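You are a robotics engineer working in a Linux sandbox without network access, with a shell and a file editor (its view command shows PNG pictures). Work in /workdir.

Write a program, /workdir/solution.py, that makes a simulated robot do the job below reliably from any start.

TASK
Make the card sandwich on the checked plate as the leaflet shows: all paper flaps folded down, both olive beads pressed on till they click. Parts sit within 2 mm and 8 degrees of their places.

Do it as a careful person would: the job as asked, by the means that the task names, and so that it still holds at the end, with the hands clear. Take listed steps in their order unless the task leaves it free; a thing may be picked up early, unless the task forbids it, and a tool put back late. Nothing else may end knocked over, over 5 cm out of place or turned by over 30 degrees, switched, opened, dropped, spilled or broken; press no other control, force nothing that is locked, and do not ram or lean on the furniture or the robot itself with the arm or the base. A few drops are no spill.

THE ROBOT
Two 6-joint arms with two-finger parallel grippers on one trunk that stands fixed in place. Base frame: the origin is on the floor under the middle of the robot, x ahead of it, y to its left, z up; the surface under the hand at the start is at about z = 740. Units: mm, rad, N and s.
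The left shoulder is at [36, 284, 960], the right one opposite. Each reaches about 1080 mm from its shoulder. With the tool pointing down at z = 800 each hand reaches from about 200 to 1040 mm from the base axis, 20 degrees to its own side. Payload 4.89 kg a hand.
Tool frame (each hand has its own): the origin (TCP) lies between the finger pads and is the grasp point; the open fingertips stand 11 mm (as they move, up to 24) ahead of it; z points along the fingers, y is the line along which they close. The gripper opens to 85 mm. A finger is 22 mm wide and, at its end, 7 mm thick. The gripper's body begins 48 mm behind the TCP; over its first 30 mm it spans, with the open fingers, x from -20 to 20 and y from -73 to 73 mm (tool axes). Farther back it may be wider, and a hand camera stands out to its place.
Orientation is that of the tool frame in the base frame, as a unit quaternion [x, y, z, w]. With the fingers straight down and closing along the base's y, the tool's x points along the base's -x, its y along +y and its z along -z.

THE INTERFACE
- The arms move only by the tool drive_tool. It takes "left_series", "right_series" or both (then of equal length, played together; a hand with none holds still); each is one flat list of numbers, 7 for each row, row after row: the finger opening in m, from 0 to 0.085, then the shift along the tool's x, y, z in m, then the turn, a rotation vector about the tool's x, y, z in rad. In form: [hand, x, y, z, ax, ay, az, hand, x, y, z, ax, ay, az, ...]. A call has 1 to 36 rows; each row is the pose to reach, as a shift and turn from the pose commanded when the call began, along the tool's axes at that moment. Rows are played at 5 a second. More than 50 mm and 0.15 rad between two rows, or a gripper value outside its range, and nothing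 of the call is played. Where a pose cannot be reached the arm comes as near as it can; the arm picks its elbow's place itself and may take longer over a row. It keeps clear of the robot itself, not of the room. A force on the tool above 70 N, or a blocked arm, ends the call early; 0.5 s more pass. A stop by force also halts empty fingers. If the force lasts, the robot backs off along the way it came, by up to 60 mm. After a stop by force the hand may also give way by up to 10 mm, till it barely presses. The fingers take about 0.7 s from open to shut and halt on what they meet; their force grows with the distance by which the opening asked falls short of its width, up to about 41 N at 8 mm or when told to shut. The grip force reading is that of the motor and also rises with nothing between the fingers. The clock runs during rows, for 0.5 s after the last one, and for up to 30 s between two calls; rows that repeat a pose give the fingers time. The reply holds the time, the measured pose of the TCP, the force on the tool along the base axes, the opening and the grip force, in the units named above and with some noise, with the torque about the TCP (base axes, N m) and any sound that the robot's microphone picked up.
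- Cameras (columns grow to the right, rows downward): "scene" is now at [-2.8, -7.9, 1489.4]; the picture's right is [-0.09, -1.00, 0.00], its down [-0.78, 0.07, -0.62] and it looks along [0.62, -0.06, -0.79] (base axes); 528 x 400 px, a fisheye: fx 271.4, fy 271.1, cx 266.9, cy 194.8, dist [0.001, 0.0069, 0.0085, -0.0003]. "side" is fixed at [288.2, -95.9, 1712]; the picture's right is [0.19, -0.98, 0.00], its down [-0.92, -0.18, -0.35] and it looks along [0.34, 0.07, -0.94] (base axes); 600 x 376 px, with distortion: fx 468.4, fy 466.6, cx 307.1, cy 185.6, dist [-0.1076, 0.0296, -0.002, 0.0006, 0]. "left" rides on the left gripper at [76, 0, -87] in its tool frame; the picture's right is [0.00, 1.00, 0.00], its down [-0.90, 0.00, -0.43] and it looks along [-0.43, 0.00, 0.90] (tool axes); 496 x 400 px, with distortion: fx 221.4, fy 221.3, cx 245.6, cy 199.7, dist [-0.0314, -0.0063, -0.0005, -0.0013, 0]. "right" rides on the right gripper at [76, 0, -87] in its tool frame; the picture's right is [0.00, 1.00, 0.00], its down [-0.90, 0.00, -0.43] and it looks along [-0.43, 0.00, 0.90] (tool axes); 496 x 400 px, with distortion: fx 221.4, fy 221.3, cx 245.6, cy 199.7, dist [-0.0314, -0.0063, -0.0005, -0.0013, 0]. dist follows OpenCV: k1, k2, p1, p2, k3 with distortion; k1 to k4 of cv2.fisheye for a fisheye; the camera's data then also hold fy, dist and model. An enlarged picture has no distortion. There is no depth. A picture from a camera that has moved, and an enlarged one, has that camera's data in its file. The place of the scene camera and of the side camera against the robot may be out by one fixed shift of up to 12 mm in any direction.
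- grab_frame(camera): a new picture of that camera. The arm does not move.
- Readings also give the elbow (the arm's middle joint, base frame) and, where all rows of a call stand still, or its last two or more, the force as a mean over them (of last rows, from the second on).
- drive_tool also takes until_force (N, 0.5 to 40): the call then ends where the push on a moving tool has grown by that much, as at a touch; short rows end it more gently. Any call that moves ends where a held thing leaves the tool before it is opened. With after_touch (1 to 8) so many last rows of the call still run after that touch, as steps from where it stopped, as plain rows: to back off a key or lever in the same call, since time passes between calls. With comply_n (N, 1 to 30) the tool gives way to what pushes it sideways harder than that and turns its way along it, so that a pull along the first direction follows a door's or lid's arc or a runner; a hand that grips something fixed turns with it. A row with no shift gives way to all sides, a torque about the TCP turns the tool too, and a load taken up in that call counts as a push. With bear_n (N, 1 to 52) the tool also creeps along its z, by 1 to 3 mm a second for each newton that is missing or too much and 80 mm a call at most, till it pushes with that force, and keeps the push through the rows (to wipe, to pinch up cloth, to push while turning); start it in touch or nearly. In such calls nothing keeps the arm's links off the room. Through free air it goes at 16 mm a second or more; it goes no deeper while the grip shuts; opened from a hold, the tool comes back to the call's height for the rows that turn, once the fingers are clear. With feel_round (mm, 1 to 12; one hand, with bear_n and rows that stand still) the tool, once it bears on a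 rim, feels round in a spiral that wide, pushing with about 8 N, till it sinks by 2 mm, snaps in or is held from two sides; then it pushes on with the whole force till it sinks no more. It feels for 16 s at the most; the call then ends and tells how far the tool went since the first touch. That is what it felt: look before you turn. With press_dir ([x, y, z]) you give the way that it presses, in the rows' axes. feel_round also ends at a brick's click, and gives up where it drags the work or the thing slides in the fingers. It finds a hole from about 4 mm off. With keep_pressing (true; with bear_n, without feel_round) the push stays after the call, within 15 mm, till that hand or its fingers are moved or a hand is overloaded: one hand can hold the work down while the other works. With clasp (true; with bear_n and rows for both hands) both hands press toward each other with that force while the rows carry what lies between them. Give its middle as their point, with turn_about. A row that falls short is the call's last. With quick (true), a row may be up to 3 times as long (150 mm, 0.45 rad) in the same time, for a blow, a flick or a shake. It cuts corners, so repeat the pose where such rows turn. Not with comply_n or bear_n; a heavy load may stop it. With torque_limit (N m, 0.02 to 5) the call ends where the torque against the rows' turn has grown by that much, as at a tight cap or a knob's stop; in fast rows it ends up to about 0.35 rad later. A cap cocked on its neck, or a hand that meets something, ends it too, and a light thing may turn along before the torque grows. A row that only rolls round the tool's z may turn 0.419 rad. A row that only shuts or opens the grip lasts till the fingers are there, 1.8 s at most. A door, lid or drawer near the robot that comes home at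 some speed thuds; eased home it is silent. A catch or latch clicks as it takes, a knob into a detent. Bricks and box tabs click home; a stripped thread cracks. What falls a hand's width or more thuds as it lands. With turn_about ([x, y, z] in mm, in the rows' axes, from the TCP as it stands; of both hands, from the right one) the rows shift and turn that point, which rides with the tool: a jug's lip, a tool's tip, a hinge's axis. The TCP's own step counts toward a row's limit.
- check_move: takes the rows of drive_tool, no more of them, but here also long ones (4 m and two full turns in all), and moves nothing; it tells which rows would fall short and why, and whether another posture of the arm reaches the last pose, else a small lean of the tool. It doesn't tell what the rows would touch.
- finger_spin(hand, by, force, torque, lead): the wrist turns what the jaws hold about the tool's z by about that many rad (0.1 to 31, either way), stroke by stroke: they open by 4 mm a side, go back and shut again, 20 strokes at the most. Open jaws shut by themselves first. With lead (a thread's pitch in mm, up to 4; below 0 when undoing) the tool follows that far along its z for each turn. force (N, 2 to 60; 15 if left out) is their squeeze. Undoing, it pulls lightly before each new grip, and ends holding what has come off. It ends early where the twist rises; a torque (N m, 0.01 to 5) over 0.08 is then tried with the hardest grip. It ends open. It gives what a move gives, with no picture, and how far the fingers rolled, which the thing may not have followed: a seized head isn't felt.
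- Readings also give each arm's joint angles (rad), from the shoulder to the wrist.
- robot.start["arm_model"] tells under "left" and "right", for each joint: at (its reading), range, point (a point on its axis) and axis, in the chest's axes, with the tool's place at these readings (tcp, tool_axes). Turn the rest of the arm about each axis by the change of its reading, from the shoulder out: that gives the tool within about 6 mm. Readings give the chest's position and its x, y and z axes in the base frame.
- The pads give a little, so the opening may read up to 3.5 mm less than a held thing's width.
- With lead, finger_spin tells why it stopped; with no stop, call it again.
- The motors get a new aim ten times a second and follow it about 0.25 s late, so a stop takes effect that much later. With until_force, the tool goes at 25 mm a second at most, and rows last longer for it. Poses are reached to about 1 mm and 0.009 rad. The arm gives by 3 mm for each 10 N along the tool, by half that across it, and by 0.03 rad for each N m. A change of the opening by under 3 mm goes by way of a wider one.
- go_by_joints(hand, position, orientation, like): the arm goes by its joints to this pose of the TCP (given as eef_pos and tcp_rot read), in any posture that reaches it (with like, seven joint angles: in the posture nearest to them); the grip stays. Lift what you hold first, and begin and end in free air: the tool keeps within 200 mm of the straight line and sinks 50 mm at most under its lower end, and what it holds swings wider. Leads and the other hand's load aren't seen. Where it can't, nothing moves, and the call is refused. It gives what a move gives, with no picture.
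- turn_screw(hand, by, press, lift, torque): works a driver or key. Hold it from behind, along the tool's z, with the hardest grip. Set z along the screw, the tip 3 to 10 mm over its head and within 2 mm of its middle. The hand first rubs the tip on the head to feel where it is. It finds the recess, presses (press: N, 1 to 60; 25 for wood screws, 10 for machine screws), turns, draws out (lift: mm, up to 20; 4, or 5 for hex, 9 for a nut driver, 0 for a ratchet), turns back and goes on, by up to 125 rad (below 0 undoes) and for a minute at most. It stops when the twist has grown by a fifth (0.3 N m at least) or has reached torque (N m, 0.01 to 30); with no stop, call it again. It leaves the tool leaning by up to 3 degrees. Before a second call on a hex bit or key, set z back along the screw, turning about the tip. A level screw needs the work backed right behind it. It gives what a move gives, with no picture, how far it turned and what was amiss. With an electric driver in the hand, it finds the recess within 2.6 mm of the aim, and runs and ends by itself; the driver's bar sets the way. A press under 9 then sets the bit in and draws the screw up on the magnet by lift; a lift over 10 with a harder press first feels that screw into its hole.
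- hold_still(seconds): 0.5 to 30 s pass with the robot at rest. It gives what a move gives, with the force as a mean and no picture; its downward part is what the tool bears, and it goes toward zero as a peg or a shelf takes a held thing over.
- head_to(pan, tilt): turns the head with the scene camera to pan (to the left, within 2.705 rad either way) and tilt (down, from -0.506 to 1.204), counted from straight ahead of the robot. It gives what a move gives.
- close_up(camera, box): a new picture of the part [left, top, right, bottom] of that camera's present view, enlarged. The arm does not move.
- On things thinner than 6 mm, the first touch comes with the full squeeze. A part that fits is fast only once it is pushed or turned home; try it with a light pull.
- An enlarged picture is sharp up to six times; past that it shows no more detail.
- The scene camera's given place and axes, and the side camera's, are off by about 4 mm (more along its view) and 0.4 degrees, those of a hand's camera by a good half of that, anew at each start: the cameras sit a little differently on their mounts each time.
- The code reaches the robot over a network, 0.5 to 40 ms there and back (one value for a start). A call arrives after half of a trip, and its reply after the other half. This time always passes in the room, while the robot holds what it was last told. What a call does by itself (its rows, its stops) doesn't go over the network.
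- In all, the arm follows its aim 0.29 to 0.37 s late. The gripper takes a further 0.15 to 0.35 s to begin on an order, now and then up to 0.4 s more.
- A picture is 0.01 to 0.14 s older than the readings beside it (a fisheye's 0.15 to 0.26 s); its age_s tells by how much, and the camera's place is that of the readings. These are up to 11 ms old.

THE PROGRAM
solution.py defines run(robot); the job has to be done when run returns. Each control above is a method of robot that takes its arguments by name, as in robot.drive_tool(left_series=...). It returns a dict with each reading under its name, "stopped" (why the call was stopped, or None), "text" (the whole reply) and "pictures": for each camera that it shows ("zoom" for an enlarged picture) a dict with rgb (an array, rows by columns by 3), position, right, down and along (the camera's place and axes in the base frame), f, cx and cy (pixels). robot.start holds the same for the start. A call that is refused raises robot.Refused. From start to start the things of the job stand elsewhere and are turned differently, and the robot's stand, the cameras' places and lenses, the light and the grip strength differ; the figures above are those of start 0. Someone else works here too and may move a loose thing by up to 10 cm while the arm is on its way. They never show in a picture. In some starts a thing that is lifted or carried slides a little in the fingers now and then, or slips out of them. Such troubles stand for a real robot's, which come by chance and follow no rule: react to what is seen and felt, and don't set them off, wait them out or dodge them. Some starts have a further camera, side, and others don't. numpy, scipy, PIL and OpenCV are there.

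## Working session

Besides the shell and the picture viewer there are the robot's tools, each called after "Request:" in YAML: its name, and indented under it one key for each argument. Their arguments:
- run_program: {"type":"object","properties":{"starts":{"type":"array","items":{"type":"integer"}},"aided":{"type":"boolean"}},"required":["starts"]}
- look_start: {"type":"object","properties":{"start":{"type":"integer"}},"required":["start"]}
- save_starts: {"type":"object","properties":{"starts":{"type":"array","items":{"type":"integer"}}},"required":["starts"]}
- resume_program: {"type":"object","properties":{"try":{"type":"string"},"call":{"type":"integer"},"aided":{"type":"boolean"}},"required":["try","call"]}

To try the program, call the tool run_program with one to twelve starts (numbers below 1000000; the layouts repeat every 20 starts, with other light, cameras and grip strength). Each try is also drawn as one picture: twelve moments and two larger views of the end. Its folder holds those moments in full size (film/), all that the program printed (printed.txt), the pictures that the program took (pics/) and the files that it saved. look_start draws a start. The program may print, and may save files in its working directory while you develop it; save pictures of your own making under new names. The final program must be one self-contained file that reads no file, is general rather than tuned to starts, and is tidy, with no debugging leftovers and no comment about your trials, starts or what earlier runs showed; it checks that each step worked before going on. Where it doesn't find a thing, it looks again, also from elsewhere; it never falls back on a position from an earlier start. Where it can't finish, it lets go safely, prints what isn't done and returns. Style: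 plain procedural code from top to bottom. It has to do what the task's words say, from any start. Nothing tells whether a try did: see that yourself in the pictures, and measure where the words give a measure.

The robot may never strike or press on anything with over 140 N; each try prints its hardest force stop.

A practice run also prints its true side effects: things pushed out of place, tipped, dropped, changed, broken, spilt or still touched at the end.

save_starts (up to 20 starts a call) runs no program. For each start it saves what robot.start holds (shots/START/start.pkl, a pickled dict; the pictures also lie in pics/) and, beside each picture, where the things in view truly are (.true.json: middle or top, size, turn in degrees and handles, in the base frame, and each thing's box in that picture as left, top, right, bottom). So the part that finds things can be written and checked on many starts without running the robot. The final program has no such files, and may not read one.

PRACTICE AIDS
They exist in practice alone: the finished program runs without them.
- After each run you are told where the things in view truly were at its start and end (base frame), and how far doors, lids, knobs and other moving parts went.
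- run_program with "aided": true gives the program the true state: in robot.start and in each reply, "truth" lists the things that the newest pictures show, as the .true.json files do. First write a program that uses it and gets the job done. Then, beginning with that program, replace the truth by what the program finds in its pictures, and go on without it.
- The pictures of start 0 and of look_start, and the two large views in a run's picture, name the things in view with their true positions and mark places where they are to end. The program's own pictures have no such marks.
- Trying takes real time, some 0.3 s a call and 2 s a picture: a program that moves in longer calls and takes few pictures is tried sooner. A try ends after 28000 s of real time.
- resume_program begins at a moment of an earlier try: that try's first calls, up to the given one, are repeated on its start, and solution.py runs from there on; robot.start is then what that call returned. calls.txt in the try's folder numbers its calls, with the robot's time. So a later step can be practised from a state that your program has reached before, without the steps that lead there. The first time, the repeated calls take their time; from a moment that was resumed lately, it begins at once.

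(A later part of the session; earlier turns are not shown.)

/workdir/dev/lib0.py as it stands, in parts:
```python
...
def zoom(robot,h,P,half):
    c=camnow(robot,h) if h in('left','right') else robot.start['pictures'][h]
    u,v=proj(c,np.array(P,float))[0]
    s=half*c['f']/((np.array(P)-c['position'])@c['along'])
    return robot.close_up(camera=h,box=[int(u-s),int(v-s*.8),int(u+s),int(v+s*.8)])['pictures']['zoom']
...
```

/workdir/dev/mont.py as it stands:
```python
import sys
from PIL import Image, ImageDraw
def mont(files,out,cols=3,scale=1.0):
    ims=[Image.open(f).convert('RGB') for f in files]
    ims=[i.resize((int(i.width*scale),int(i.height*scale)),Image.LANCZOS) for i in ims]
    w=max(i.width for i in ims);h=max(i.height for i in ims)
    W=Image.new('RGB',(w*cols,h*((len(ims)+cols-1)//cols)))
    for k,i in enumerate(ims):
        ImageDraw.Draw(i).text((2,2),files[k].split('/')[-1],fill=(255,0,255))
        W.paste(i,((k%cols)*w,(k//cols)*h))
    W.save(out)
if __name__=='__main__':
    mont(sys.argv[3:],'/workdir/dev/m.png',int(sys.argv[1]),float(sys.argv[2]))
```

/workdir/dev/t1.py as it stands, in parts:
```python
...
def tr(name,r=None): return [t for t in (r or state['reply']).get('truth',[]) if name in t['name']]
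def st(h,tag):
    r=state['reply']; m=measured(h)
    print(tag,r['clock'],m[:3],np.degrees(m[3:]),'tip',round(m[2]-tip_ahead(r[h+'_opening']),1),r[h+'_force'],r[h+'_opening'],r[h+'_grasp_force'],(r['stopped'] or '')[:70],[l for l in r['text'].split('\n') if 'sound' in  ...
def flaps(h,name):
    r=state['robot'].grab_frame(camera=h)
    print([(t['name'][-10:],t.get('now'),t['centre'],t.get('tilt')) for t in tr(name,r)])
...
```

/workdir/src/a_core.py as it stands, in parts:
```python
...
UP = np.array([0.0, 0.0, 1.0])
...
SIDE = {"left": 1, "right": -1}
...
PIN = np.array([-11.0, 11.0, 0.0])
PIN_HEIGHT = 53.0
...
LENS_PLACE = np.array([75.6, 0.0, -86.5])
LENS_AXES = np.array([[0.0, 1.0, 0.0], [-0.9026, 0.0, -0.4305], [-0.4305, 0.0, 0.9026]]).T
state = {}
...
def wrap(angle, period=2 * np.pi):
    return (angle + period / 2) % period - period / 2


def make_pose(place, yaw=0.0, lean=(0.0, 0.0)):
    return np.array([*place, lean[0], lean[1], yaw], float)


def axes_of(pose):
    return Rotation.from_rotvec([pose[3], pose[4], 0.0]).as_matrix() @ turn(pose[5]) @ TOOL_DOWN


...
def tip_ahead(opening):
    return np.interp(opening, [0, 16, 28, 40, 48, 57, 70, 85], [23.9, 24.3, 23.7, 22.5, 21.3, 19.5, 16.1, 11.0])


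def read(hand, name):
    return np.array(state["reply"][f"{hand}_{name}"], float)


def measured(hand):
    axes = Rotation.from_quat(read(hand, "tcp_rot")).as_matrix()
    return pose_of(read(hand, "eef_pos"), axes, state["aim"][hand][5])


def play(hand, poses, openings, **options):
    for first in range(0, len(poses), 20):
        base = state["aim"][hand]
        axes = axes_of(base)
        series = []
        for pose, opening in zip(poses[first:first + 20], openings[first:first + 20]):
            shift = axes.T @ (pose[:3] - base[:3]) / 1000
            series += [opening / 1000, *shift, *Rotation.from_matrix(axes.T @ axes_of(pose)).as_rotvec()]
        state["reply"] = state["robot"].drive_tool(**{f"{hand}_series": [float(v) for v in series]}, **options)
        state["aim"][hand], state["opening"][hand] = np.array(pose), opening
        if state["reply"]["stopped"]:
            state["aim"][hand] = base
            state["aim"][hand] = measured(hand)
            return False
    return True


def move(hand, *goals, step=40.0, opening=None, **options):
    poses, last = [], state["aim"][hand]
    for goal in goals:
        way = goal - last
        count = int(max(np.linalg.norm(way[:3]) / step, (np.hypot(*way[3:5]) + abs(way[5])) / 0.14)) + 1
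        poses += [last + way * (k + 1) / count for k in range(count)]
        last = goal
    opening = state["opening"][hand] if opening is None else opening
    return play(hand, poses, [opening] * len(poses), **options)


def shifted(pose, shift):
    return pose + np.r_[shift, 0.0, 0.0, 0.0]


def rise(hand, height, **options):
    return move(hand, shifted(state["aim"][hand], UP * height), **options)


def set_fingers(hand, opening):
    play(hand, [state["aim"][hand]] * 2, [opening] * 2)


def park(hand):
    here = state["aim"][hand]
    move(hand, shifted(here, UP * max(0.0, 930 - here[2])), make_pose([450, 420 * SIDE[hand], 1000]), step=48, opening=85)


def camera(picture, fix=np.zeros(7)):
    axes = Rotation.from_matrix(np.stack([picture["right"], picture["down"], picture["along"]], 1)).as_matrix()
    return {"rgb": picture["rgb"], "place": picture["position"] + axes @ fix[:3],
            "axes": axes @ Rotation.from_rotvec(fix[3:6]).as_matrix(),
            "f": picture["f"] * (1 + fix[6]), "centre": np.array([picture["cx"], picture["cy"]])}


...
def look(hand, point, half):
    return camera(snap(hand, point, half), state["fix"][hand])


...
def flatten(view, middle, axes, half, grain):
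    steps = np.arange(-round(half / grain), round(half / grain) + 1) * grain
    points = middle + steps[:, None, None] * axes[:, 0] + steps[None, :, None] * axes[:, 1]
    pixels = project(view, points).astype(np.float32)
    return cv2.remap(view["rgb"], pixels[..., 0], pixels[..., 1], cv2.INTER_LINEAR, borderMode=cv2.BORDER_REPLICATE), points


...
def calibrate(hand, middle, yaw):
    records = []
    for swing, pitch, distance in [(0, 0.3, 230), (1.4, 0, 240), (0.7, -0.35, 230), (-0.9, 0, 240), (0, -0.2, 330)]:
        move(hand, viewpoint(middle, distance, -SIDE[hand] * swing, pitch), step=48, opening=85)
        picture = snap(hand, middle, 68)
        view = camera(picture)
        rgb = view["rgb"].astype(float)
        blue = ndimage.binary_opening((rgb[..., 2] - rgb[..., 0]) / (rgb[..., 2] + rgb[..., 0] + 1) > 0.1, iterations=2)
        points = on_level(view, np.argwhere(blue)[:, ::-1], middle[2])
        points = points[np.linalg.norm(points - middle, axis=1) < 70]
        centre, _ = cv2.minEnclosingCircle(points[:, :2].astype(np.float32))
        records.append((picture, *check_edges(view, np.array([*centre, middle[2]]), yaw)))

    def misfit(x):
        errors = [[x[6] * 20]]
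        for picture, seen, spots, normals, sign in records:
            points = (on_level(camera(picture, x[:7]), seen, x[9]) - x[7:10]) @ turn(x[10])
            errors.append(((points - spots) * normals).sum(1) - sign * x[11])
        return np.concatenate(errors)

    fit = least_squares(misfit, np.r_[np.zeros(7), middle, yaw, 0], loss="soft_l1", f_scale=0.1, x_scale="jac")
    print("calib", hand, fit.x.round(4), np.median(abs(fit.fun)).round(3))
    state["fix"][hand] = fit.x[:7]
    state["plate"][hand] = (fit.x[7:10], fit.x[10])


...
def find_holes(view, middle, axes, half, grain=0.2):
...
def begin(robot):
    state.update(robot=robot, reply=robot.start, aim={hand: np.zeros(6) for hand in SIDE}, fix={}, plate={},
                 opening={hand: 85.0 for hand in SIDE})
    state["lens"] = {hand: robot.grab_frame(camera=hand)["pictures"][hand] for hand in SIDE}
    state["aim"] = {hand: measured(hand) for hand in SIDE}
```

Request:
run_program:
  starts: [0]
  aided: true

```text
start 0: the program ran to its end; ended at 256 s after 173 calls; force stops 0; side effects: none; picture: runs/007_start0/film.png
truly, at the start (base frame, mm): pale bread tile middle [557.0, 115.0, 767.0], turned -90.0 degrees; punched lettuce card middle [733.0, -265.0, 766.0], turned -86.0 degrees; punched ham card middle [733.0, 195.0, 766.0], turned -96.0 degrees; punched cheese card middle [733.0, -160.0, 766.0], turned -82.0 degrees; punched onion card middle [645.0, -265.0, 766.0], turned -93.0 degrees; dark bread tile middle [557.0, -185.0, 767.0], turned -90.0 degrees; punched bacon card middle [645.0, 90.0, 766.0], turned -86.0 degrees; punched tomato card middle [733.0, 90.0, 766.0], turned -96.0 degrees; punched egg card middle [645.0, 195.0, 766.0], turned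 -82.0 degrees; seeded bread tile middle [645.0, -160.0, 767.0], turned -90.0 degrees; olive bead middle [626.0, 281.0, 750.0], turned 24.0 degrees; olive bead middle [487.0, -132.0, 750.0], turned 170.0 degrees; dark bread tile right flap middle [557.0, -216.0, 775.0], turned to 67.0 degrees (shut 180.0, open 0.0); dark bread tile near flap middle [524.0, -185.0, 775.0], turned to 60.0 degrees (shut 180.0, open 0.0); dark bread tile far flap middle [590.0, -185.0, 775.0], turned to 64.0 degrees (shut 180.0, open 0.0); dark bread tile left flap middle [557.0, -154.0, 775.0], turned to 70.0 degrees (shut 180.0, open 0.0)
truly, at the end (base frame, mm): pale bread tile middle [616.0, -35.0, 769.0], turned -90.0 degrees; punched lettuce card middle [558.0, -51.0, 769.0], turned -41.0 degrees; punched ham card middle [616.0, -36.0, 776.0], turned -90.0 degrees; punched cheese card middle [616.0, -35.0, 779.0], turned -90.0 degrees; punched onion card middle [616.0, -35.0, 782.0], turned -90.0 degrees; dark bread tile middle [616.0, -35.0, 787.0], turned -90.0 degrees; punched bacon card middle [616.0, -35.0, 792.0], turned -89.0 degrees; punched tomato card middle [616.0, -36.0, 795.0], turned -90.0 degrees; punched egg card middle [616.0, -35.0, 798.0], turned -89.0 degrees; seeded bread tile middle [616.0, -35.0, 803.0], turned -89.0 degrees; olive bead middle [626.0, 281.0, 750.0], turned 24.0 degrees; olive bead middle [487.0, -132.0, 750.0], turned 170.0 degrees; dark bread tile near flap middle [591.0, -35.0, 792.0], turned to 180.0 degrees (shut 180.0, open 0.0); dark bread tile right flap middle [616.0, -59.0, 791.0], turned to 180.0 degrees (shut 180.0, open 0.0); dark bread tile left flap middle [617.0, -11.0, 790.0], turned to 180.0 degrees (shut 180.0, open 0.0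); dark bread tile far flap middle [642.0, -35.0, 789.0], turned to 180.0 degrees (shut 180.0, open 0.0)
truly, parts that move: dark bread tile right flap turns from 180 (shut) to 0 (open) degrees: 67 at the start, 66.9 to 180 on the way, 180 at the end; dark bread tile near flap turns from 180 (shut) to 0 (open) degrees: 60 at the start, 60 to 180 on the way, 180 at the end; dark bread tile far flap turns from 180 (shut) to 0 (open) degrees: 64 at the start, 64 to 180 on the way, 180 at the end; dark bread tile left flap turns from 180 (shut) to 0 (open) degrees: 70 at the start, 69.8 to 180 on the way, 180 at the end; pale bread tile right flap turns from 180 (shut) to 0 (open) degrees: 67 at the start, 67 to 180 on the way, 180 at the end; pale bread tile far flap turns from 180 (shut) to 0 (open) degrees: 64 at the start, 64 to 180 on the way, 180 at the end; pale bread tile near flap turns from 180 (shut) to 0 (open) degrees: 60 at the start, 60 to 180 on the way, 180 at the end; pale bread tile left flap turns from 180 (shut) to 0 (open) degrees: 70 at the start, 70 to 180 on the way, 180 at the end
 791.0], None), (' near flap', 180.0, [591.0, -35.0, 792.0], None), (' left flap', 180.0, [616.0, -11.0, 790.0], None), ('e far flap', 174.0, [641.0, -35.0, 789.0], None)]
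== bacon
grip 204.9 [644.4  88.4 777.7] [-0.12  0.11  3.67] tip 760.5 [-0.3, 1.1, 1.1] 65.9 40.4  []
over 207.4 [613.8 -35.2 837.1] [-0.34  0.35 -0.46] tip 819.9 [-0.5, 0.0, -0.2] 65.9 41.3  []
   holes [0.8, 0.55, 0.35, 0.33, 0.31]
in hand [ 0.5 -0.  -0. ] 31.254439684627126 0.057272370594794675 [-0.98 -0.32 61.65]
down 209.7 [613.5 -36.2 832.3] [ 0.    0.23 -0.69] tip 815.1 [0.1, 0.1, 1.1] 65.9 40.7 stopped in row 4 (left hand): the force on the tool changed by as much []
[([616.0, -35.0, 792.0], -88.0, 3, [788.0, 796.0])] [('da near ', 180.0), ('da right ', 180.0), ('da left ', 180.0), ('da far ', 180.0)]
== tomato
grip 217.1 [733.3  90.4 780.7] [ 0.23 -0.01 -5.84] tip 761.5 [0.1, 0.8, 0.3] 58.0 40.5  []
over 219.8 [614.7 -34.5 840.3] [-0.   -0.11 -0.46] tip 821.1 [0.8, 0.0, -0.2] 58.0 40.4  []
   holes [0.81, 0.59, 0.42, 0.41, 0.37]
in hand [-0.8   0.21 -0.  ] 30.55225032628526 -1.2629506253450473 [-1.29  0.65 61.85]
down 223.0 [615.9 -34.9 813.3] [-0.11 -0.12  0.8 ] tip 794.1 [-0.8, 0.4, 4.2] 58.0 41.1  []
[([615.0, -35.0, 795.0], -90.0, 3, [791.0, 799.0])] [('da right ', 180.0), ('da near ', 180.0), ('da left ', 180.0), ('da far ', 180.0)]
== egg
grip 231.2 [645.5 194.8 779.8] [0.11 0.01 8.02] tip 761.7 [-0.5, -0.2, 0.4] 62.3 40.8  []
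over 234.5 [614.9 -35.4 838.9] [ 0.    0.11 -0.11] tip 820.8 [-0.4, -0.1, -0.4] 62.3 41.0  []
   holes [0.83, 0.82, 0.44, 0.36, 0.34]
in hand [-1.1  0.   0. ] 30.971599894096578 -0.11988946549306904 [-1.45 -0.45 61.36]
down 237.5 [616.4 -34.7 813.5] [ 0.    0.11 -0.11] tip 795.4 [0.5, -0.4, 0.6] 62.3 40.8  []
[([616.0, -35.0, 798.0], -90.0, 3, [794.0, 802.0])] [('da right ', 180.0), ('da near ', 180.0), ('da left ', 180.0), ('da far ', 180.0)]
== seeded
grip 249.0 [ 646.9 -158.8  781.4] [-0.12 -0.23 -0.23] tip 761.9 [-0.1, 0.0, 0.0] 56.9 40.8  []
over 251.5 [616.4 -34.4 841.4] [-0.12 -0.34 -0.23] tip 821.9 [-0.5, -0.7, 0.0] 56.9 40.3  []
   holes [0.81, 0.81, 0.41, 0.32]
in hand [-1.4   0.51 -0.01] 30.421702779430355 -1.8275032718890298 [-0.18  0.98 64.97]
down 253.8 [617.9 -34.9 831.2] [-0.11 -0.34  1.26] tip 811.7 [-0.1, 0.2, -0.3] 56.9 40.6 stopped in row 5 (right hand): the force on the tool changed by as muc []
[([616.0, -35.0, 803.0], -89.0, 3, [798.0, 808.0])] [('da near ', 180.0), ('da right ', 180.0), ('da left ', 180.0), ('da far ', 180.0)]
```

```bash
cd /workdir; cut -c1-260 runs/007_start0/printed.txt | head -60
```

```text
calib right [ -0.17  -0.75   0.06  -0.    -0.     0.    -0.   615.25 -34.9  765.02  -0.     0.03] 0.075
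calib left [  3.02  -0.72  -0.96   0.    -0.     0.     0.   615.22 -34.94 764.75  -0.    -0.01] 0.104
== pale
grip 42.1 [557.5 114.8 781. ] [ 0.   -0.   -0.11] tip 761.6 [-0.2, 0.2, -0.2] 57.4 41.2  []
over 44.8 [615.1 -34.4 841.3] [ 0.11 -0.   -0.11] tip 821.9 [1.0, 0.2, -0.1] 57.4 40.9  []
   holes [0.77, 0.75, 0.32]
in hand [-1.2  0.2  0. ] 30.831153076069118 -0.3837867502222005 [-1.32  0.77 65.56]
down 49.5 [616.4 -35.4 785.8] [ 0.   -0.    0.34] tip 766.4 [0.8, -0.1, 0.6] 57.4 40.9 stopped in row 15 (left hand): the force on the tool changed by as muc []
[([616.0, -35.0, 769.0], -89.0, 0, [766.0, 772.0])] [('pa right ', 98.8), ('pa far ', 64.0), ('pa near ', 60.0), ('pa left ', 180.0)]
closed 58.4 [615.5 -34.7 799. ] [ 0.   -0.   -0.11] tip 776.2 [0.6, 0.0, 0.3] 37.1 0.1  []
[('bread tile', None, [616.0, -34.0, 769.0], 0), ('right flap', 155.3, [616.0, -58.0, 774.0], None), (' left flap', 180.0, [616.0, -11.0, 772.0], None), (' near flap', 60.0, [583.0, -34.0, 777.0], None)]
touch 60.8 [615.4 -34.9 795.1] [ 0.   -0.   -0.11] tip 772.3 [0.7, -0.3, 0.7] 37.1 0.1 stopped in row 8 (left hand): the force on the tool changed by as much []
[('bread tile', None, [616.0, -34.0, 769.0], 0), ('right flap', 180.0, [616.0, -58.0, 772.0], None), (' left flap', 180.0, [616.0, -11.0, 772.0], None), (' near flap', 60.1, [583.0, -34.0, 777.0], None)]
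press 62.5 [615.4 -35.  794.9] [-0.   -0.11 -0.11] tip 772.2 [-2.2, 2.0, 9.2] 37.8 0.8  []
[('bread tile', None, [616.0, -34.0, 769.0], 0), ('right flap', 180.0, [616.0, -58.0, 772.0], None), (' left flap', 180.0, [616.0, -11.0, 772.0], None), (' near flap', 60.1, [583.0, -34.0, 777.0], None)]
[('bread tile', None, [616.0, -34.0, 769.0], 0), (' near flap', 60.1, [583.0, -34.0, 777.0], None), ('e far flap', 64.0, [648.0, -34.0, 777.0], None), ('right flap', 180.0, [616.0, -58.0, 772.0], None), (' left flap', 180.0, [616.0, -11.0, 772.0], None)]
closed 73.7 [615.5 -34.8 798.8] [ -0.16   0.16 -90.4 ] tip 776.3 [-0.4, -1.0, 0.9] 40.1 0.2  []
[('bread tile', None, [615.0, -35.0, 769.0], 0), ('e far flap', 154.7, [641.0, -35.0, 774.0], None), ('right flap', 180.0, [615.0, -58.0, 772.0], None), (' near flap', 155.2, [590.0, -34.0, 774.0], None), (' left flap', 180.0, [615.0, -11.0, 772.0], None)]
touch 76.0 [615.7 -34.9 794.8] [ -0.16   0.   -90.4 ] tip 772.3 [-0.9, 0.5, 4.6] 40.1 0.3  []
[('bread tile', None, [615.0, -35.0, 769.0], 0), ('right flap', 180.0, [615.0, -58.0, 772.0], None), (' left flap', 180.0, [615.0, -11.0, 772.0], None), ('e far flap', 180.0, [641.0, -35.0, 772.0], None), (' near flap', 180.0, [590.0, -34.0, 772.0], None)]
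press 77.7 [615.8 -34.9 794.4] [ -0.16   0.   -90.4 ] tip 772.0 [-1.1, 1.7, 13.7] 40.6 1.7  []
[('bread tile', None, [615.0, -35.0, 769.0], 0), ('right flap', 180.0, [615.0, -58.0, 772.0], None), (' left flap', 180.0, [615.0, -11.0, 772.0], None), ('e far flap', 180.0, [641.0, -35.0, 772.0], None), (' near flap', 180.0, [590.0, -34.0, 772.0], None)]
[('bread tile', None, [615.0, -35.0, 769.0], 0), (' left flap', 180.0, [615.0, -11.0, 772.0], None), ('right flap', 180.0, [615.0, -58.0, 772.0], None), ('e far flap', 180.0, [641.0, -35.0, 772.0], None), (' near flap', 180.0, [590.0, -34.0, 772.0], None)]
== lettuce
grip 89.9 [ 731.6 -263.9  778.5] [-0.11 -0.12  4.47] tip 762.1 [-1.0, 0.0, 1.3] 68.7 40.8  []
over 93.4 [611.5 -34.3 838.7] [-0.23 -0.    0.11] tip 822.3 [-0.7, 0.2, -0.6] 68.7 40.5  []
   holes [0.84, 0.76, 0.4, 0.39, 0.39]
in hand [ 1.7  0.5 -0. ] 30.558795787792473 -1.2093740890256406 [-2.06  1.05 62.17]
down 95.5 [610.7 -35.1 833.4] [-0.11 -0.    1.6 ] tip 817.0 [-0.9, 0.1, 0.6] 68.7 41.2 stopped in row 4 (right hand): the force on the tool changed by as muc []
[([597.0, -26.0, 801.0], -56.0, 76, [765.0, 837.0])] [('pa right ', 180.0), ('pa near ', 180.0), ('pa left ', 180.0), ('pa far ', 180.0)]
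== ham
grip 107.0 [732.3 192.6 778.2] [-0.1   0.23 -6.19] tip 760.6 [-0.5, -0.1, 1.0] 64.2 40.7  []
over 110.5 [614.3 -35.4 837.4] [-0.11  0.23 -0.46] tip 819.8 [-0.5, 0.9, 0.1] 64.2 41.4  []
   holes [0.83, 0.75, 0.32, 0.3]
in hand [-0.3  0.1  0. ] 30.835044997534812 -1.2533239208051676 [-1.26 -0.38 61.46]
down 114.7 [613.9 -36.3 789.5] [-0.12  0.34  0.57] tip 771.9 [0.1, -0.5, 0.4] 64.2 41.2  []
[([614.0, -36.0, 777.0], -90.0, 4, [772.0, 781.0])] [('pa right ', 180.0), ('pa left ', 180.0), ('pa near ', 180.0), ('pa far ', 180.0)]
== cheese
grip 128.8 [ 732.6 -159.6  782.7] [ 0.01 -0.11 13.89] tip 762.6 [0.3, -0.8, 1.0] 54.1 40.8  []
over 131.5 [614.5 -34.  842.5] [ 0.23 -0.1   5.84] tip 822.4 [0.0, 0.4, 0.1] 54.1 40.5  []
   holes [0.82, 0.74, 0.55, 0.46, 0.41]
in hand [0.24 0.63 0.  ] 30.610455730027933 -0.5204235479522189 [-0.49  1.59 61.78]
down 135.5 [615.7 -35.3 798.2] [ 0.24 -0.1   6.31] tip 778.1 [0.1, 0.6, 1.0] 54.1 41.5  []
[([616.0, -35.0, 780.0], -90.0, 4, [775.0, 784.0])] [('pa right ', 180.0), ('pa left ', 180.0), ('pa near ', 180.0), ('pa far ', 180.0)]
== onion
grip 143.7 [ 644.7 -265.2  781. ] [-0.01 -0.23 -2.86] tip 761.3 [-0.3, 0.1, 0.8] 56.2 37.9  []
over 147.0 [615.9 -34.7 841.3] [-0.   -0.23 -0.46] tip 821.6 [0.1, 0.5, 0.2] 56.2 38.3  []
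   holes [0.78, 0.77, 0.43, 0.36, 0.36]
in hand [-0.2  0.4 -0. ] 31.112698372208076 -0.1916471567993096 [ 0.5   0.6  62.28]
down 150.8 [615.9 -34.8 800.6] [-0.12 -0.11 -0.46] tip 780.9 [-0.5, -1.2, 2.5] 56.2 38.6  []
[([616.0, -35.0, 783.0], -90.0, 4, [778.0, 787.0])] [('pa right ', 180.0), ('pa left ', 180.0), ('pa near ', 180.0), ('pa far ', 180.0)]
== dark
grip 159.3 [ 557.3 -185.1  781.3] [-0.    0.11  0.11] tip 762.0 [0.5, -0.9, 0.8] 57.8 40.6  []
over 162.2 [615.7 -34.4 841.6] [ 0.11  0.11 -0.23] tip 822.3 [0.0, -0.1, -0.3] 57.8 40.6  []
   holes [0.82, 0.81, 0.32]
in hand [-0.5  0.4  0. ] 30.691366864315466 -0.7542977238001369 [-0.08  0.92 65.28]
down 165.8 [616.3 -34.8 802.2] [-0.    0.11  0.57] tip 782.9 [0.0, -0.1, 1.1] 57.8 40.8  []
[([616.0, -35.0, 787.0], -90.0, 4, [782.0, 793.0])] [('da right ', 95.0), ('da near ', 60.2), ('da left ', 180.0), ('da far ', 64.0)]
closed 174.3 [615.7 -35.2 818.9] [ 0.    0.11 -0.46] tip 796.2 [0.7, 0.1, -0.2] 37.7 0.1  []
[('bread tile', None, [616.0, -35.0, 787.0], 4), ('right flap', 152.2, [616.0, -59.0, 794.0], None), (' left flap', 180.0, [616.0, -11.0, 790.0], None), (' near flap', 60.2, [584.0, -34.0, 797.0], None), ('e far flap', 64.0, [649.0, -35.0, 793.0], None)]
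```

View /workdir/runs/007_start0/film.png

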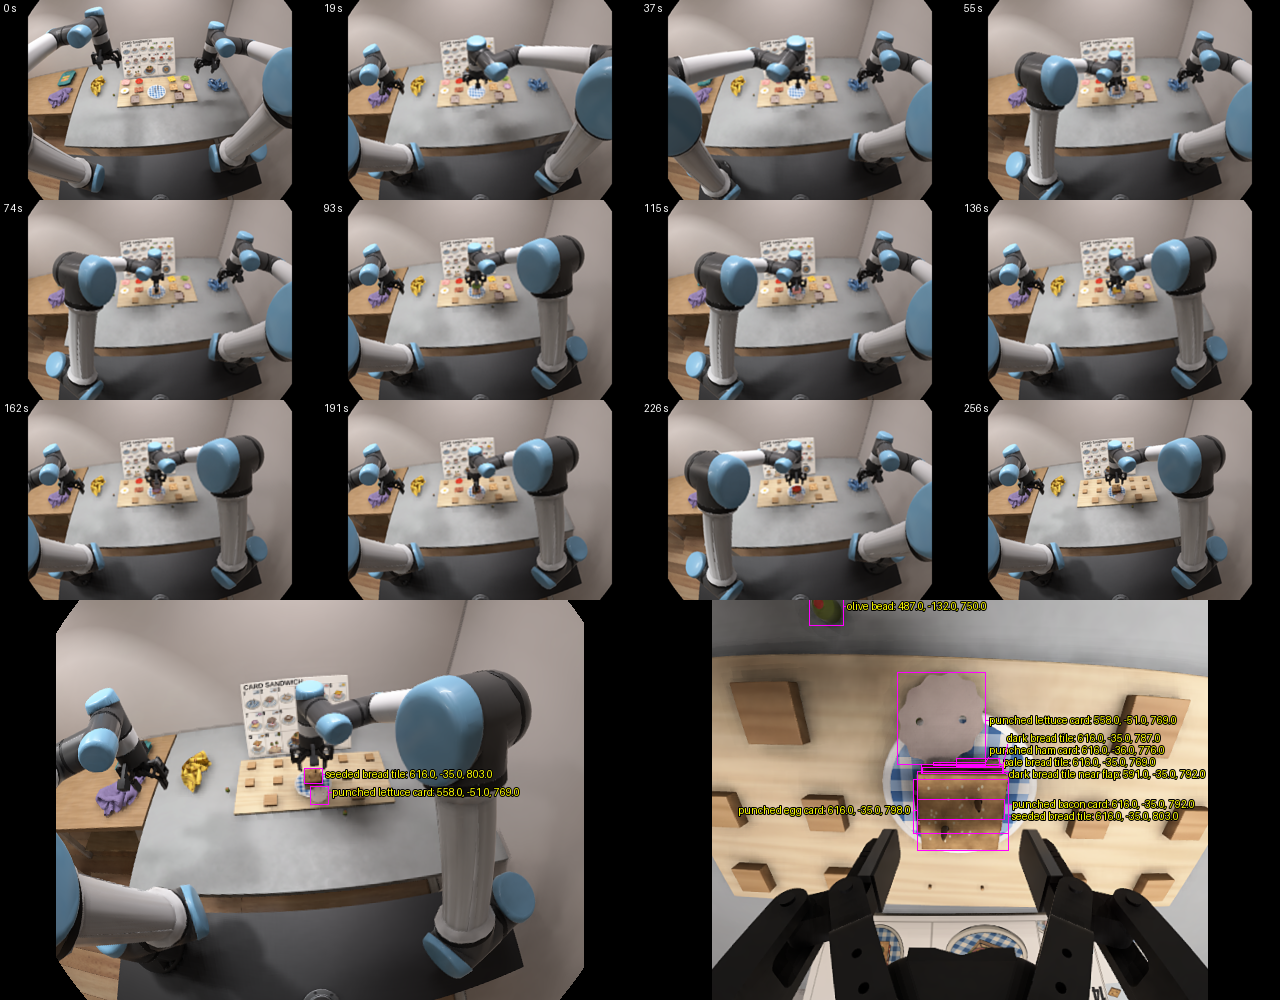

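```bash
cd /workdir; python3 dev/mont.py 5 0.75 $(ls runs/007_start0/pics/*zoom.png | tail -10); sed -n 61,72p runs/007_start0/printed.txt | cut -c1-300
```

```text
touch 176.6 [615.9 -34.9 813.2] [ 0.    0.11 -0.46] tip 790.5 [-0.1, 0.7, 2.9] 37.7 0.3  []
[('bread tile', None, [616.0, -35.0, 787.0], 3), ('right flap', 180.0, [616.0, -59.0, 790.0], None), (' left flap', 180.0, [616.0, -11.0, 790.0], None), (' near flap', 60.2, [584.0, -35.0, 796.0], None), ('e far flap', 64.0, [649.0, -35.0, 793.0], None)]
press 178.3 [616.  -34.8 812.7] [-0.23  0.12 -0.46] tip 790.0 [-1.6, -0.5, 10.4] 37.7 1.2  []
[('bread tile', None, [616.0, -35.0, 786.0], 3), ('right flap', 180.0, [616.0, -59.0, 790.0], None), (' left flap', 180.0, [616.0, -11.0, 789.0], None), (' near flap', 60.2, [584.0, -35.0, 796.0], None), ('e far flap', 64.0, [649.0, -35.0, 792.0], None)]
[('bread tile', None, [615.0, -35.0, 787.0], 4), ('right flap', 180.0, [616.0, -58.0, 791.0], None), (' near flap', 60.2, [583.0, -34.0, 796.0], None), (' left flap', 180.0, [616.0, -11.0, 789.0], None), ('e far flap', 64.0, [648.0, -35.0, 793.0], None)]
closed 188.6 [615.1 -34.5 817.9] [ 0.08  0.08 89.6 ] tip 795.4 [0.4, 0.1, 0.1] 39.6 0.1  []
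[('bread tile', None, [616.0, -35.0, 787.0], 4), (' near flap', 155.2, [591.0, -35.0, 794.0], None), ('right flap', 180.0, [616.0, -58.0, 791.0], None), (' left flap', 180.0, [616.0, -11.0, 790.0], None), ('e far flap', 148.9, [642.0, -35.0, 791.0], None)]
touch 190.8 [615.9 -34.4 813. ] [ 0.    0.16 89.6 ] tip 790.5 [-0.4, 0.1, 3.6] 39.9 0.6  []
[('bread tile', None, [616.0, -35.0, 787.0], 2), ('right flap', 180.0, [616.0, -58.0, 790.0], None), (' left flap', 180.0, [616.0, -11.0, 790.0], None), (' near flap', 180.0, [591.0, -35.0, 791.0], None), ('e far flap', 172.2, [642.0, -34.0, 790.0], None)]
press 192.6 [616.2 -34.3 812.7] [ 0.    0.49 89.6 ] tip 790.3 [-1.0, -0.8, 12.0] 40.4 2.3  []
[('bread tile', None, [616.0, -35.0, 787.0], 2), ('right flap', 180.0, [616.0, -58.0, 790.0], None), (' left flap', 180.0, [616.0, -11.0, 789.0], None), (' near flap', 180.0, [591.0, -35.0, 791.0], None), ('e far flap', 174.0, [641.0, -35.0, 789.0], None)]
[('bread tile', None, [616.0, -35.0, 787.0], 3), ('right flap', 180.0, [616.0, -58.0, 791.0], None), (' near flap', 180.0, [591.0, -35.0, 792.0], None), (' left flap', 180.0, [616.0, -11.0, 790.0], None), ('e far flap', 174.0, [641.0, -35.0, 789.0], None)]
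```

View /workdir/dev/m.png

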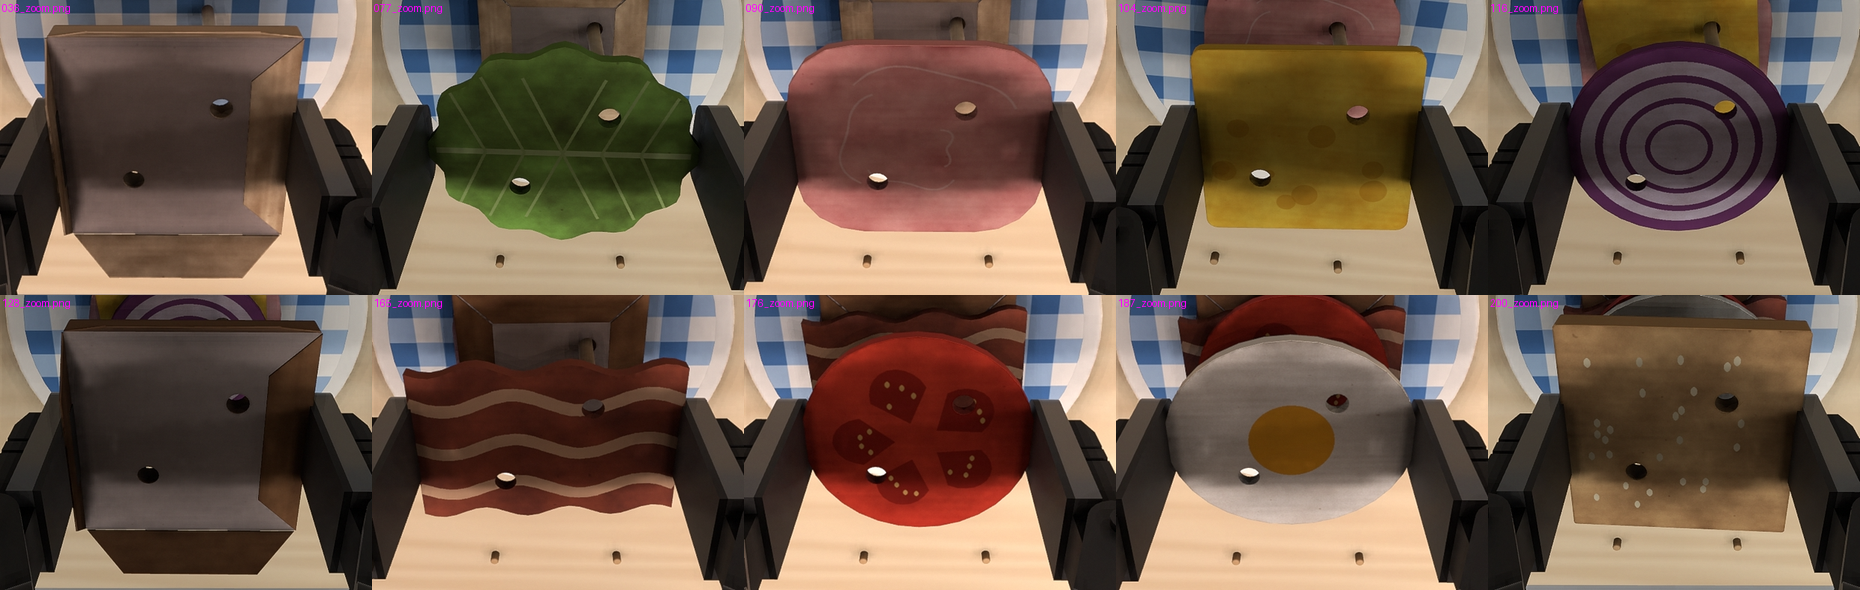

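```bash
cd /workdir; cat > dev/util.py <<'E'
import json,glob,sys,numpy as np,cv2,pickle
np.set_printoptions(precision=2,suppress=True,linewidth=200)
def load(f):
    d=json.load(open(f.replace('.png','.json'))); d={k:(np.array(v) if isinstance(v,list) else v) for k,v in d.items()}
    d['rgb']=cv2.imread(f)[...,::-1].copy(); return d
def grid(ims,cols,out='/workdir/dev/m.png',scale=1):
    ims=[cv2.resize(np.ascontiguousarray(i if i.ndim==3 else np.dstack([i]*3)).astype('u1'),None,fx=scale,fy=scale,interpolation=cv2.INTER_AREA) for i in ims]
    h=max(i.shape[0] for i in ims);w=max(i.shape[1] for i in ims)
    W=np.zeros((h*((len(ims)+cols-1)//cols),w*cols,3),'u1')
    for k,i in enumerate(ims): W[k//cols*h:k//cols*h+i.shape[0],k%cols*w:k%cols*w+i.shape[1]]=i
    cv2.imwrite(out,W[...,::-1])
E
cat > dev/h1.py <<'E'
from util import *
exec(open('/workdir/src/a_core.py').read())
fs=sorted(glob.glob('/workdir/runs/007_start0/pics/*zoom.png'))[-10:]
ims=[]
for f,depth in zip(fs,[11,11.5,11.2,15.7,14,11.3,10.7,13.7,12.8,11.4]):
    v=camera(load(f)); A=v['axes']@LENS_AXES.T; mid=v['place']-A@LENS_PLACE+A[:,2]*depth
    s,p,q=find_holes(v,mid,A,30)[0]
    for c in (p,q):
        o,_=flatten(v,c,A,5,.05); o=(255*(o/255.)**.6).astype('u1')
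        for a in np.arange(0,6.28,.2): cv2.circle(o,(int(100+55*np.cos(a)),int(100+55*np.sin(a))),1,(0,255,0))
        ims.append(o)
grid(ims[::2]+ims[1::2],10)
E
cd dev; python3 h1.py
```

```text
   holes [0.77, 0.77, 0.44, 0.41, 0.4]
   holes [0.84, 0.77, 0.41, 0.4, 0.4]
   holes [0.82, 0.76, 0.45, 0.38, 0.36]
   holes [0.82, 0.75, 0.55, 0.47, 0.39]
   holes [0.78, 0.77, 0.36, 0.36, 0.33]
   holes [0.83, 0.8]
   holes [0.81, 0.57, 0.4, 0.34, 0.33]
   holes [0.81, 0.6, 0.42, 0.37, 0.36]
   holes [0.84, 0.82, 0.4, 0.38, 0.36]
   holes [0.81, 0.8, 0.35]
```

View /workdir/dev/m.png

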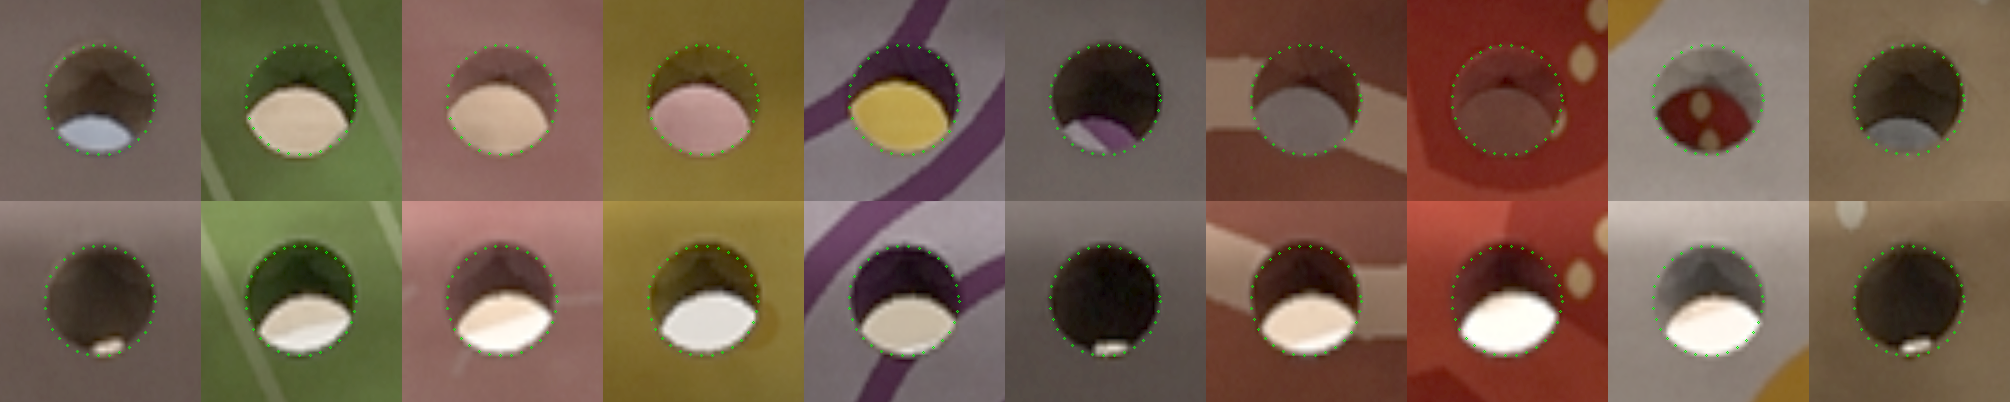

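```bash
cd /workdir; python3 - <<'E'
s=open('src/a_core.py').read()
s=s.replace('''            return False
    return True
''','''            return False
        if np.linalg.norm(read(hand, "force")) < 3:
            state["aim"][hand] += (measured(hand) - pose) * [0.7, 0.7, 0.7, 0.4, 0.4, 0.4]
    return True
''')
s=s.replace('''def move(hand, *goals, step=40.0, opening=None, **options):''','''def move(hand, *goals, step=40.0, opening=None, settle=0, **options):''')
s=s.replace('''        last = goal
    opening =''','''        last = goal
    poses += [last] * settle
    opening =''')
s=s.replace("pitch), step=48, opening=85)","pitch), step=48, opening=85, settle=2)")
open('src/a_core.py','w').write(s)
s=open('dev/t1.py').read()
s=s[:s.index('def flaps')]+'''
def rel(h,name):
    r=state['robot'].grab_frame(camera=h); m=measured(h)
    print('     truth',[(np.array(t['centre'])-m[:3],t.get('yaw'),t.get('tilt')) for t in tr(name,r) if 'flap' not in t['name']],[t['now'] for t in tr(name,r) if 'flap' in t['name']])
def fold(h,name,top):
    P,yaw=state['plate'][h]
    for sw,half in ((0,28.5),(-SIDE[h]*np.pi/2,30)):
        at=lambda g,z: make_pose([P[0],P[1],z+tip_ahead(g)],yaw+sw)
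        move(h,at(85,P[2]+65),opening=85)
        move(h,at(85,top+5),step=15)
        gs=np.linspace(85,2*half-20,8)
        play(h,[at(g,top+5) for g in gs],gs)
        move(h,at(gs[-1],top-3),step=2); st(h,'press')
        move(h,at(gs[-1],P[2]+65))
def run(robot):
    begin(robot)
    T={t['name']:t for t in robot.start['truth'] if 'flap' not in t['name']}
    off=np.array(T['seeded bread tile']['centre'])-[645,-160,767]
    PL=np.array([615,-35,765.5])+off
    park('left'); calibrate('right',PL,0); park('right'); calibrate('left',PL,0)
    top=765.5; cur='left'
    for name in ['pale','lettuce','ham','cheese','onion','dark','bacon','tomato','egg','seeded']:
        t=[t for n,t in T.items() if name in n][0]; c=np.array([*t['centre'][:2],t['foot_top_z'][1]]); th=t['size'][2]
        h='left' if c[1]>PL[1] else 'right'
        if h!=cur: park(cur); cur=h
        print('==',name)
        for k in range(3):
            yaw=np.radians(t['yaw']+90+(6 if name=='cheese' else 0)); w=t['size'][0]-(5 if name=='cheese' else 0)
            g=make_pose(c+UP*(tip_ahead(w)-th-(2.5 if c[2]-th>760 else -0.5)),yaw)
            move(h,shifted(g,UP*80),shifted(g,UP*25),opening=85)
            t=[t for t in tr(name,robot.grab_frame(camera=h))+tr(name,robot.grab_frame(camera='scene')) if 'flap' not in t['name']][0]; c0=c; c=np.array([*t['centre'][:2],t['foot_top_z'][1]])
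            if np.linalg.norm(c-c0)<2: break
            print('MOVED',c0,t)
        move(h,g,step=20)
        gs=np.linspace(85,w-10,8); play(h,[g]*9,[*gs,gs[-1]]); st(h,'grip'); rel(h,name)
        m=measured(h); depth=m[2]-c[2]
        P,py=state['plate'][h]
        up=P[2]+PIN_HEIGHT+6+th+depth
        move(h,make_pose([*g[:2],up+10],yaw),make_pose([*P[:2],up],py+np.radians(6 if name=='cheese' else 0)),step=25,settle=1); st(h,'over'); rel(h,name)
        m=measured(h); A=axes_of(m); mid=m[:3]+A[:,2]*depth
        s,p,q=find_holes(look(h,mid,36),mid,A,30)[0]
        d=wrap(np.arctan2(*(p-q)[1::-1])-np.radians(135)-py,np.pi); e=(p+q)/2-P
        print('in hand',((p+q)/2-mid),np.array([np.linalg.norm(p-q),np.degrees(d)]),e)
        goal=make_pose([m[0]-e[0],m[1]-e[1],up],m[5]-d); move(h,goal)
        move(h,shifted(goal,UP*(top+th+depth+3-up)),step=4,until_force=6); st(h,'down')
        set_fingers(h,min(85,w+12)); move(h,shifted(goal,UP*10),step=25)
        top+=th
        if name in('pale','dark'): fold(h,name,top); top+=.5
    for t,s in zip(tr('bead',robot.start),(1,-1)):
        if t['tilt']>5: continue
        c=np.array(t['centre']); h='left' if c[1]>PL[1] else 'right'
        if h!=cur: park(cur); cur=h
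        for k in range(3):
            g=make_pose(c+UP*(24.3-10+3))
            move(h,make_pose([*c[:2],870]),shifted(g,UP*25),opening=36)
            t=min(tr('bead',robot.grab_frame(camera=h))+tr('bead',robot.grab_frame(camera='scene')),key=lambda t:np.linalg.norm(t['centre']-c)); c0=c; c=np.array(t['centre'])
            if np.linalg.norm(c-c0)<2: break
            print('MOVED',c0,t)
        move(h,g,step=10,until_force=6); play(h,[g]*5,[28,20,12,4,4]); st(h,'grip'); rel(h,'bead')
        P,py=state['plate'][h]; pin=P+PIN*s+UP*53
        goal=make_pose(pin+UP*(27.3+4))
        move(h,make_pose([*c[:2],860]),shifted(goal,UP*10),goal,step=25); move(h,goal); rel(h,'bead'); look(h,goal[:3]-UP*17,25)
        move(h,shifted(goal,-UP*18),step=1,until_force=4); st(h,'touch'); rel(h,'bead')
        for k in range(7):
            rise(h,-1.5); st(h,'push')
        rel(h,'bead'); print(state['reply']['text'][-200:])
        set_fingers(h,30); move(h,shifted(goal,UP*20)); rel(h,'bead')
'''
open('dev/t1.py','w').write(s)
E
cat > dev/quiet.py <<'E'

_run=run
def run(robot):
    import sys,traceback,io
    out=sys.stdout; sys.stdout=open('log.txt','w')
    try: _run(robot)
    except Exception: traceback.print_exc(file=sys.stdout); out.write(traceback.format_exc()[-500:])
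    finally: sys.stdout.close(); sys.stdout=out
E
cat src/a_core.py dev/t1.py dev/quiet.py > solution.py
```

```text
(no output)
```

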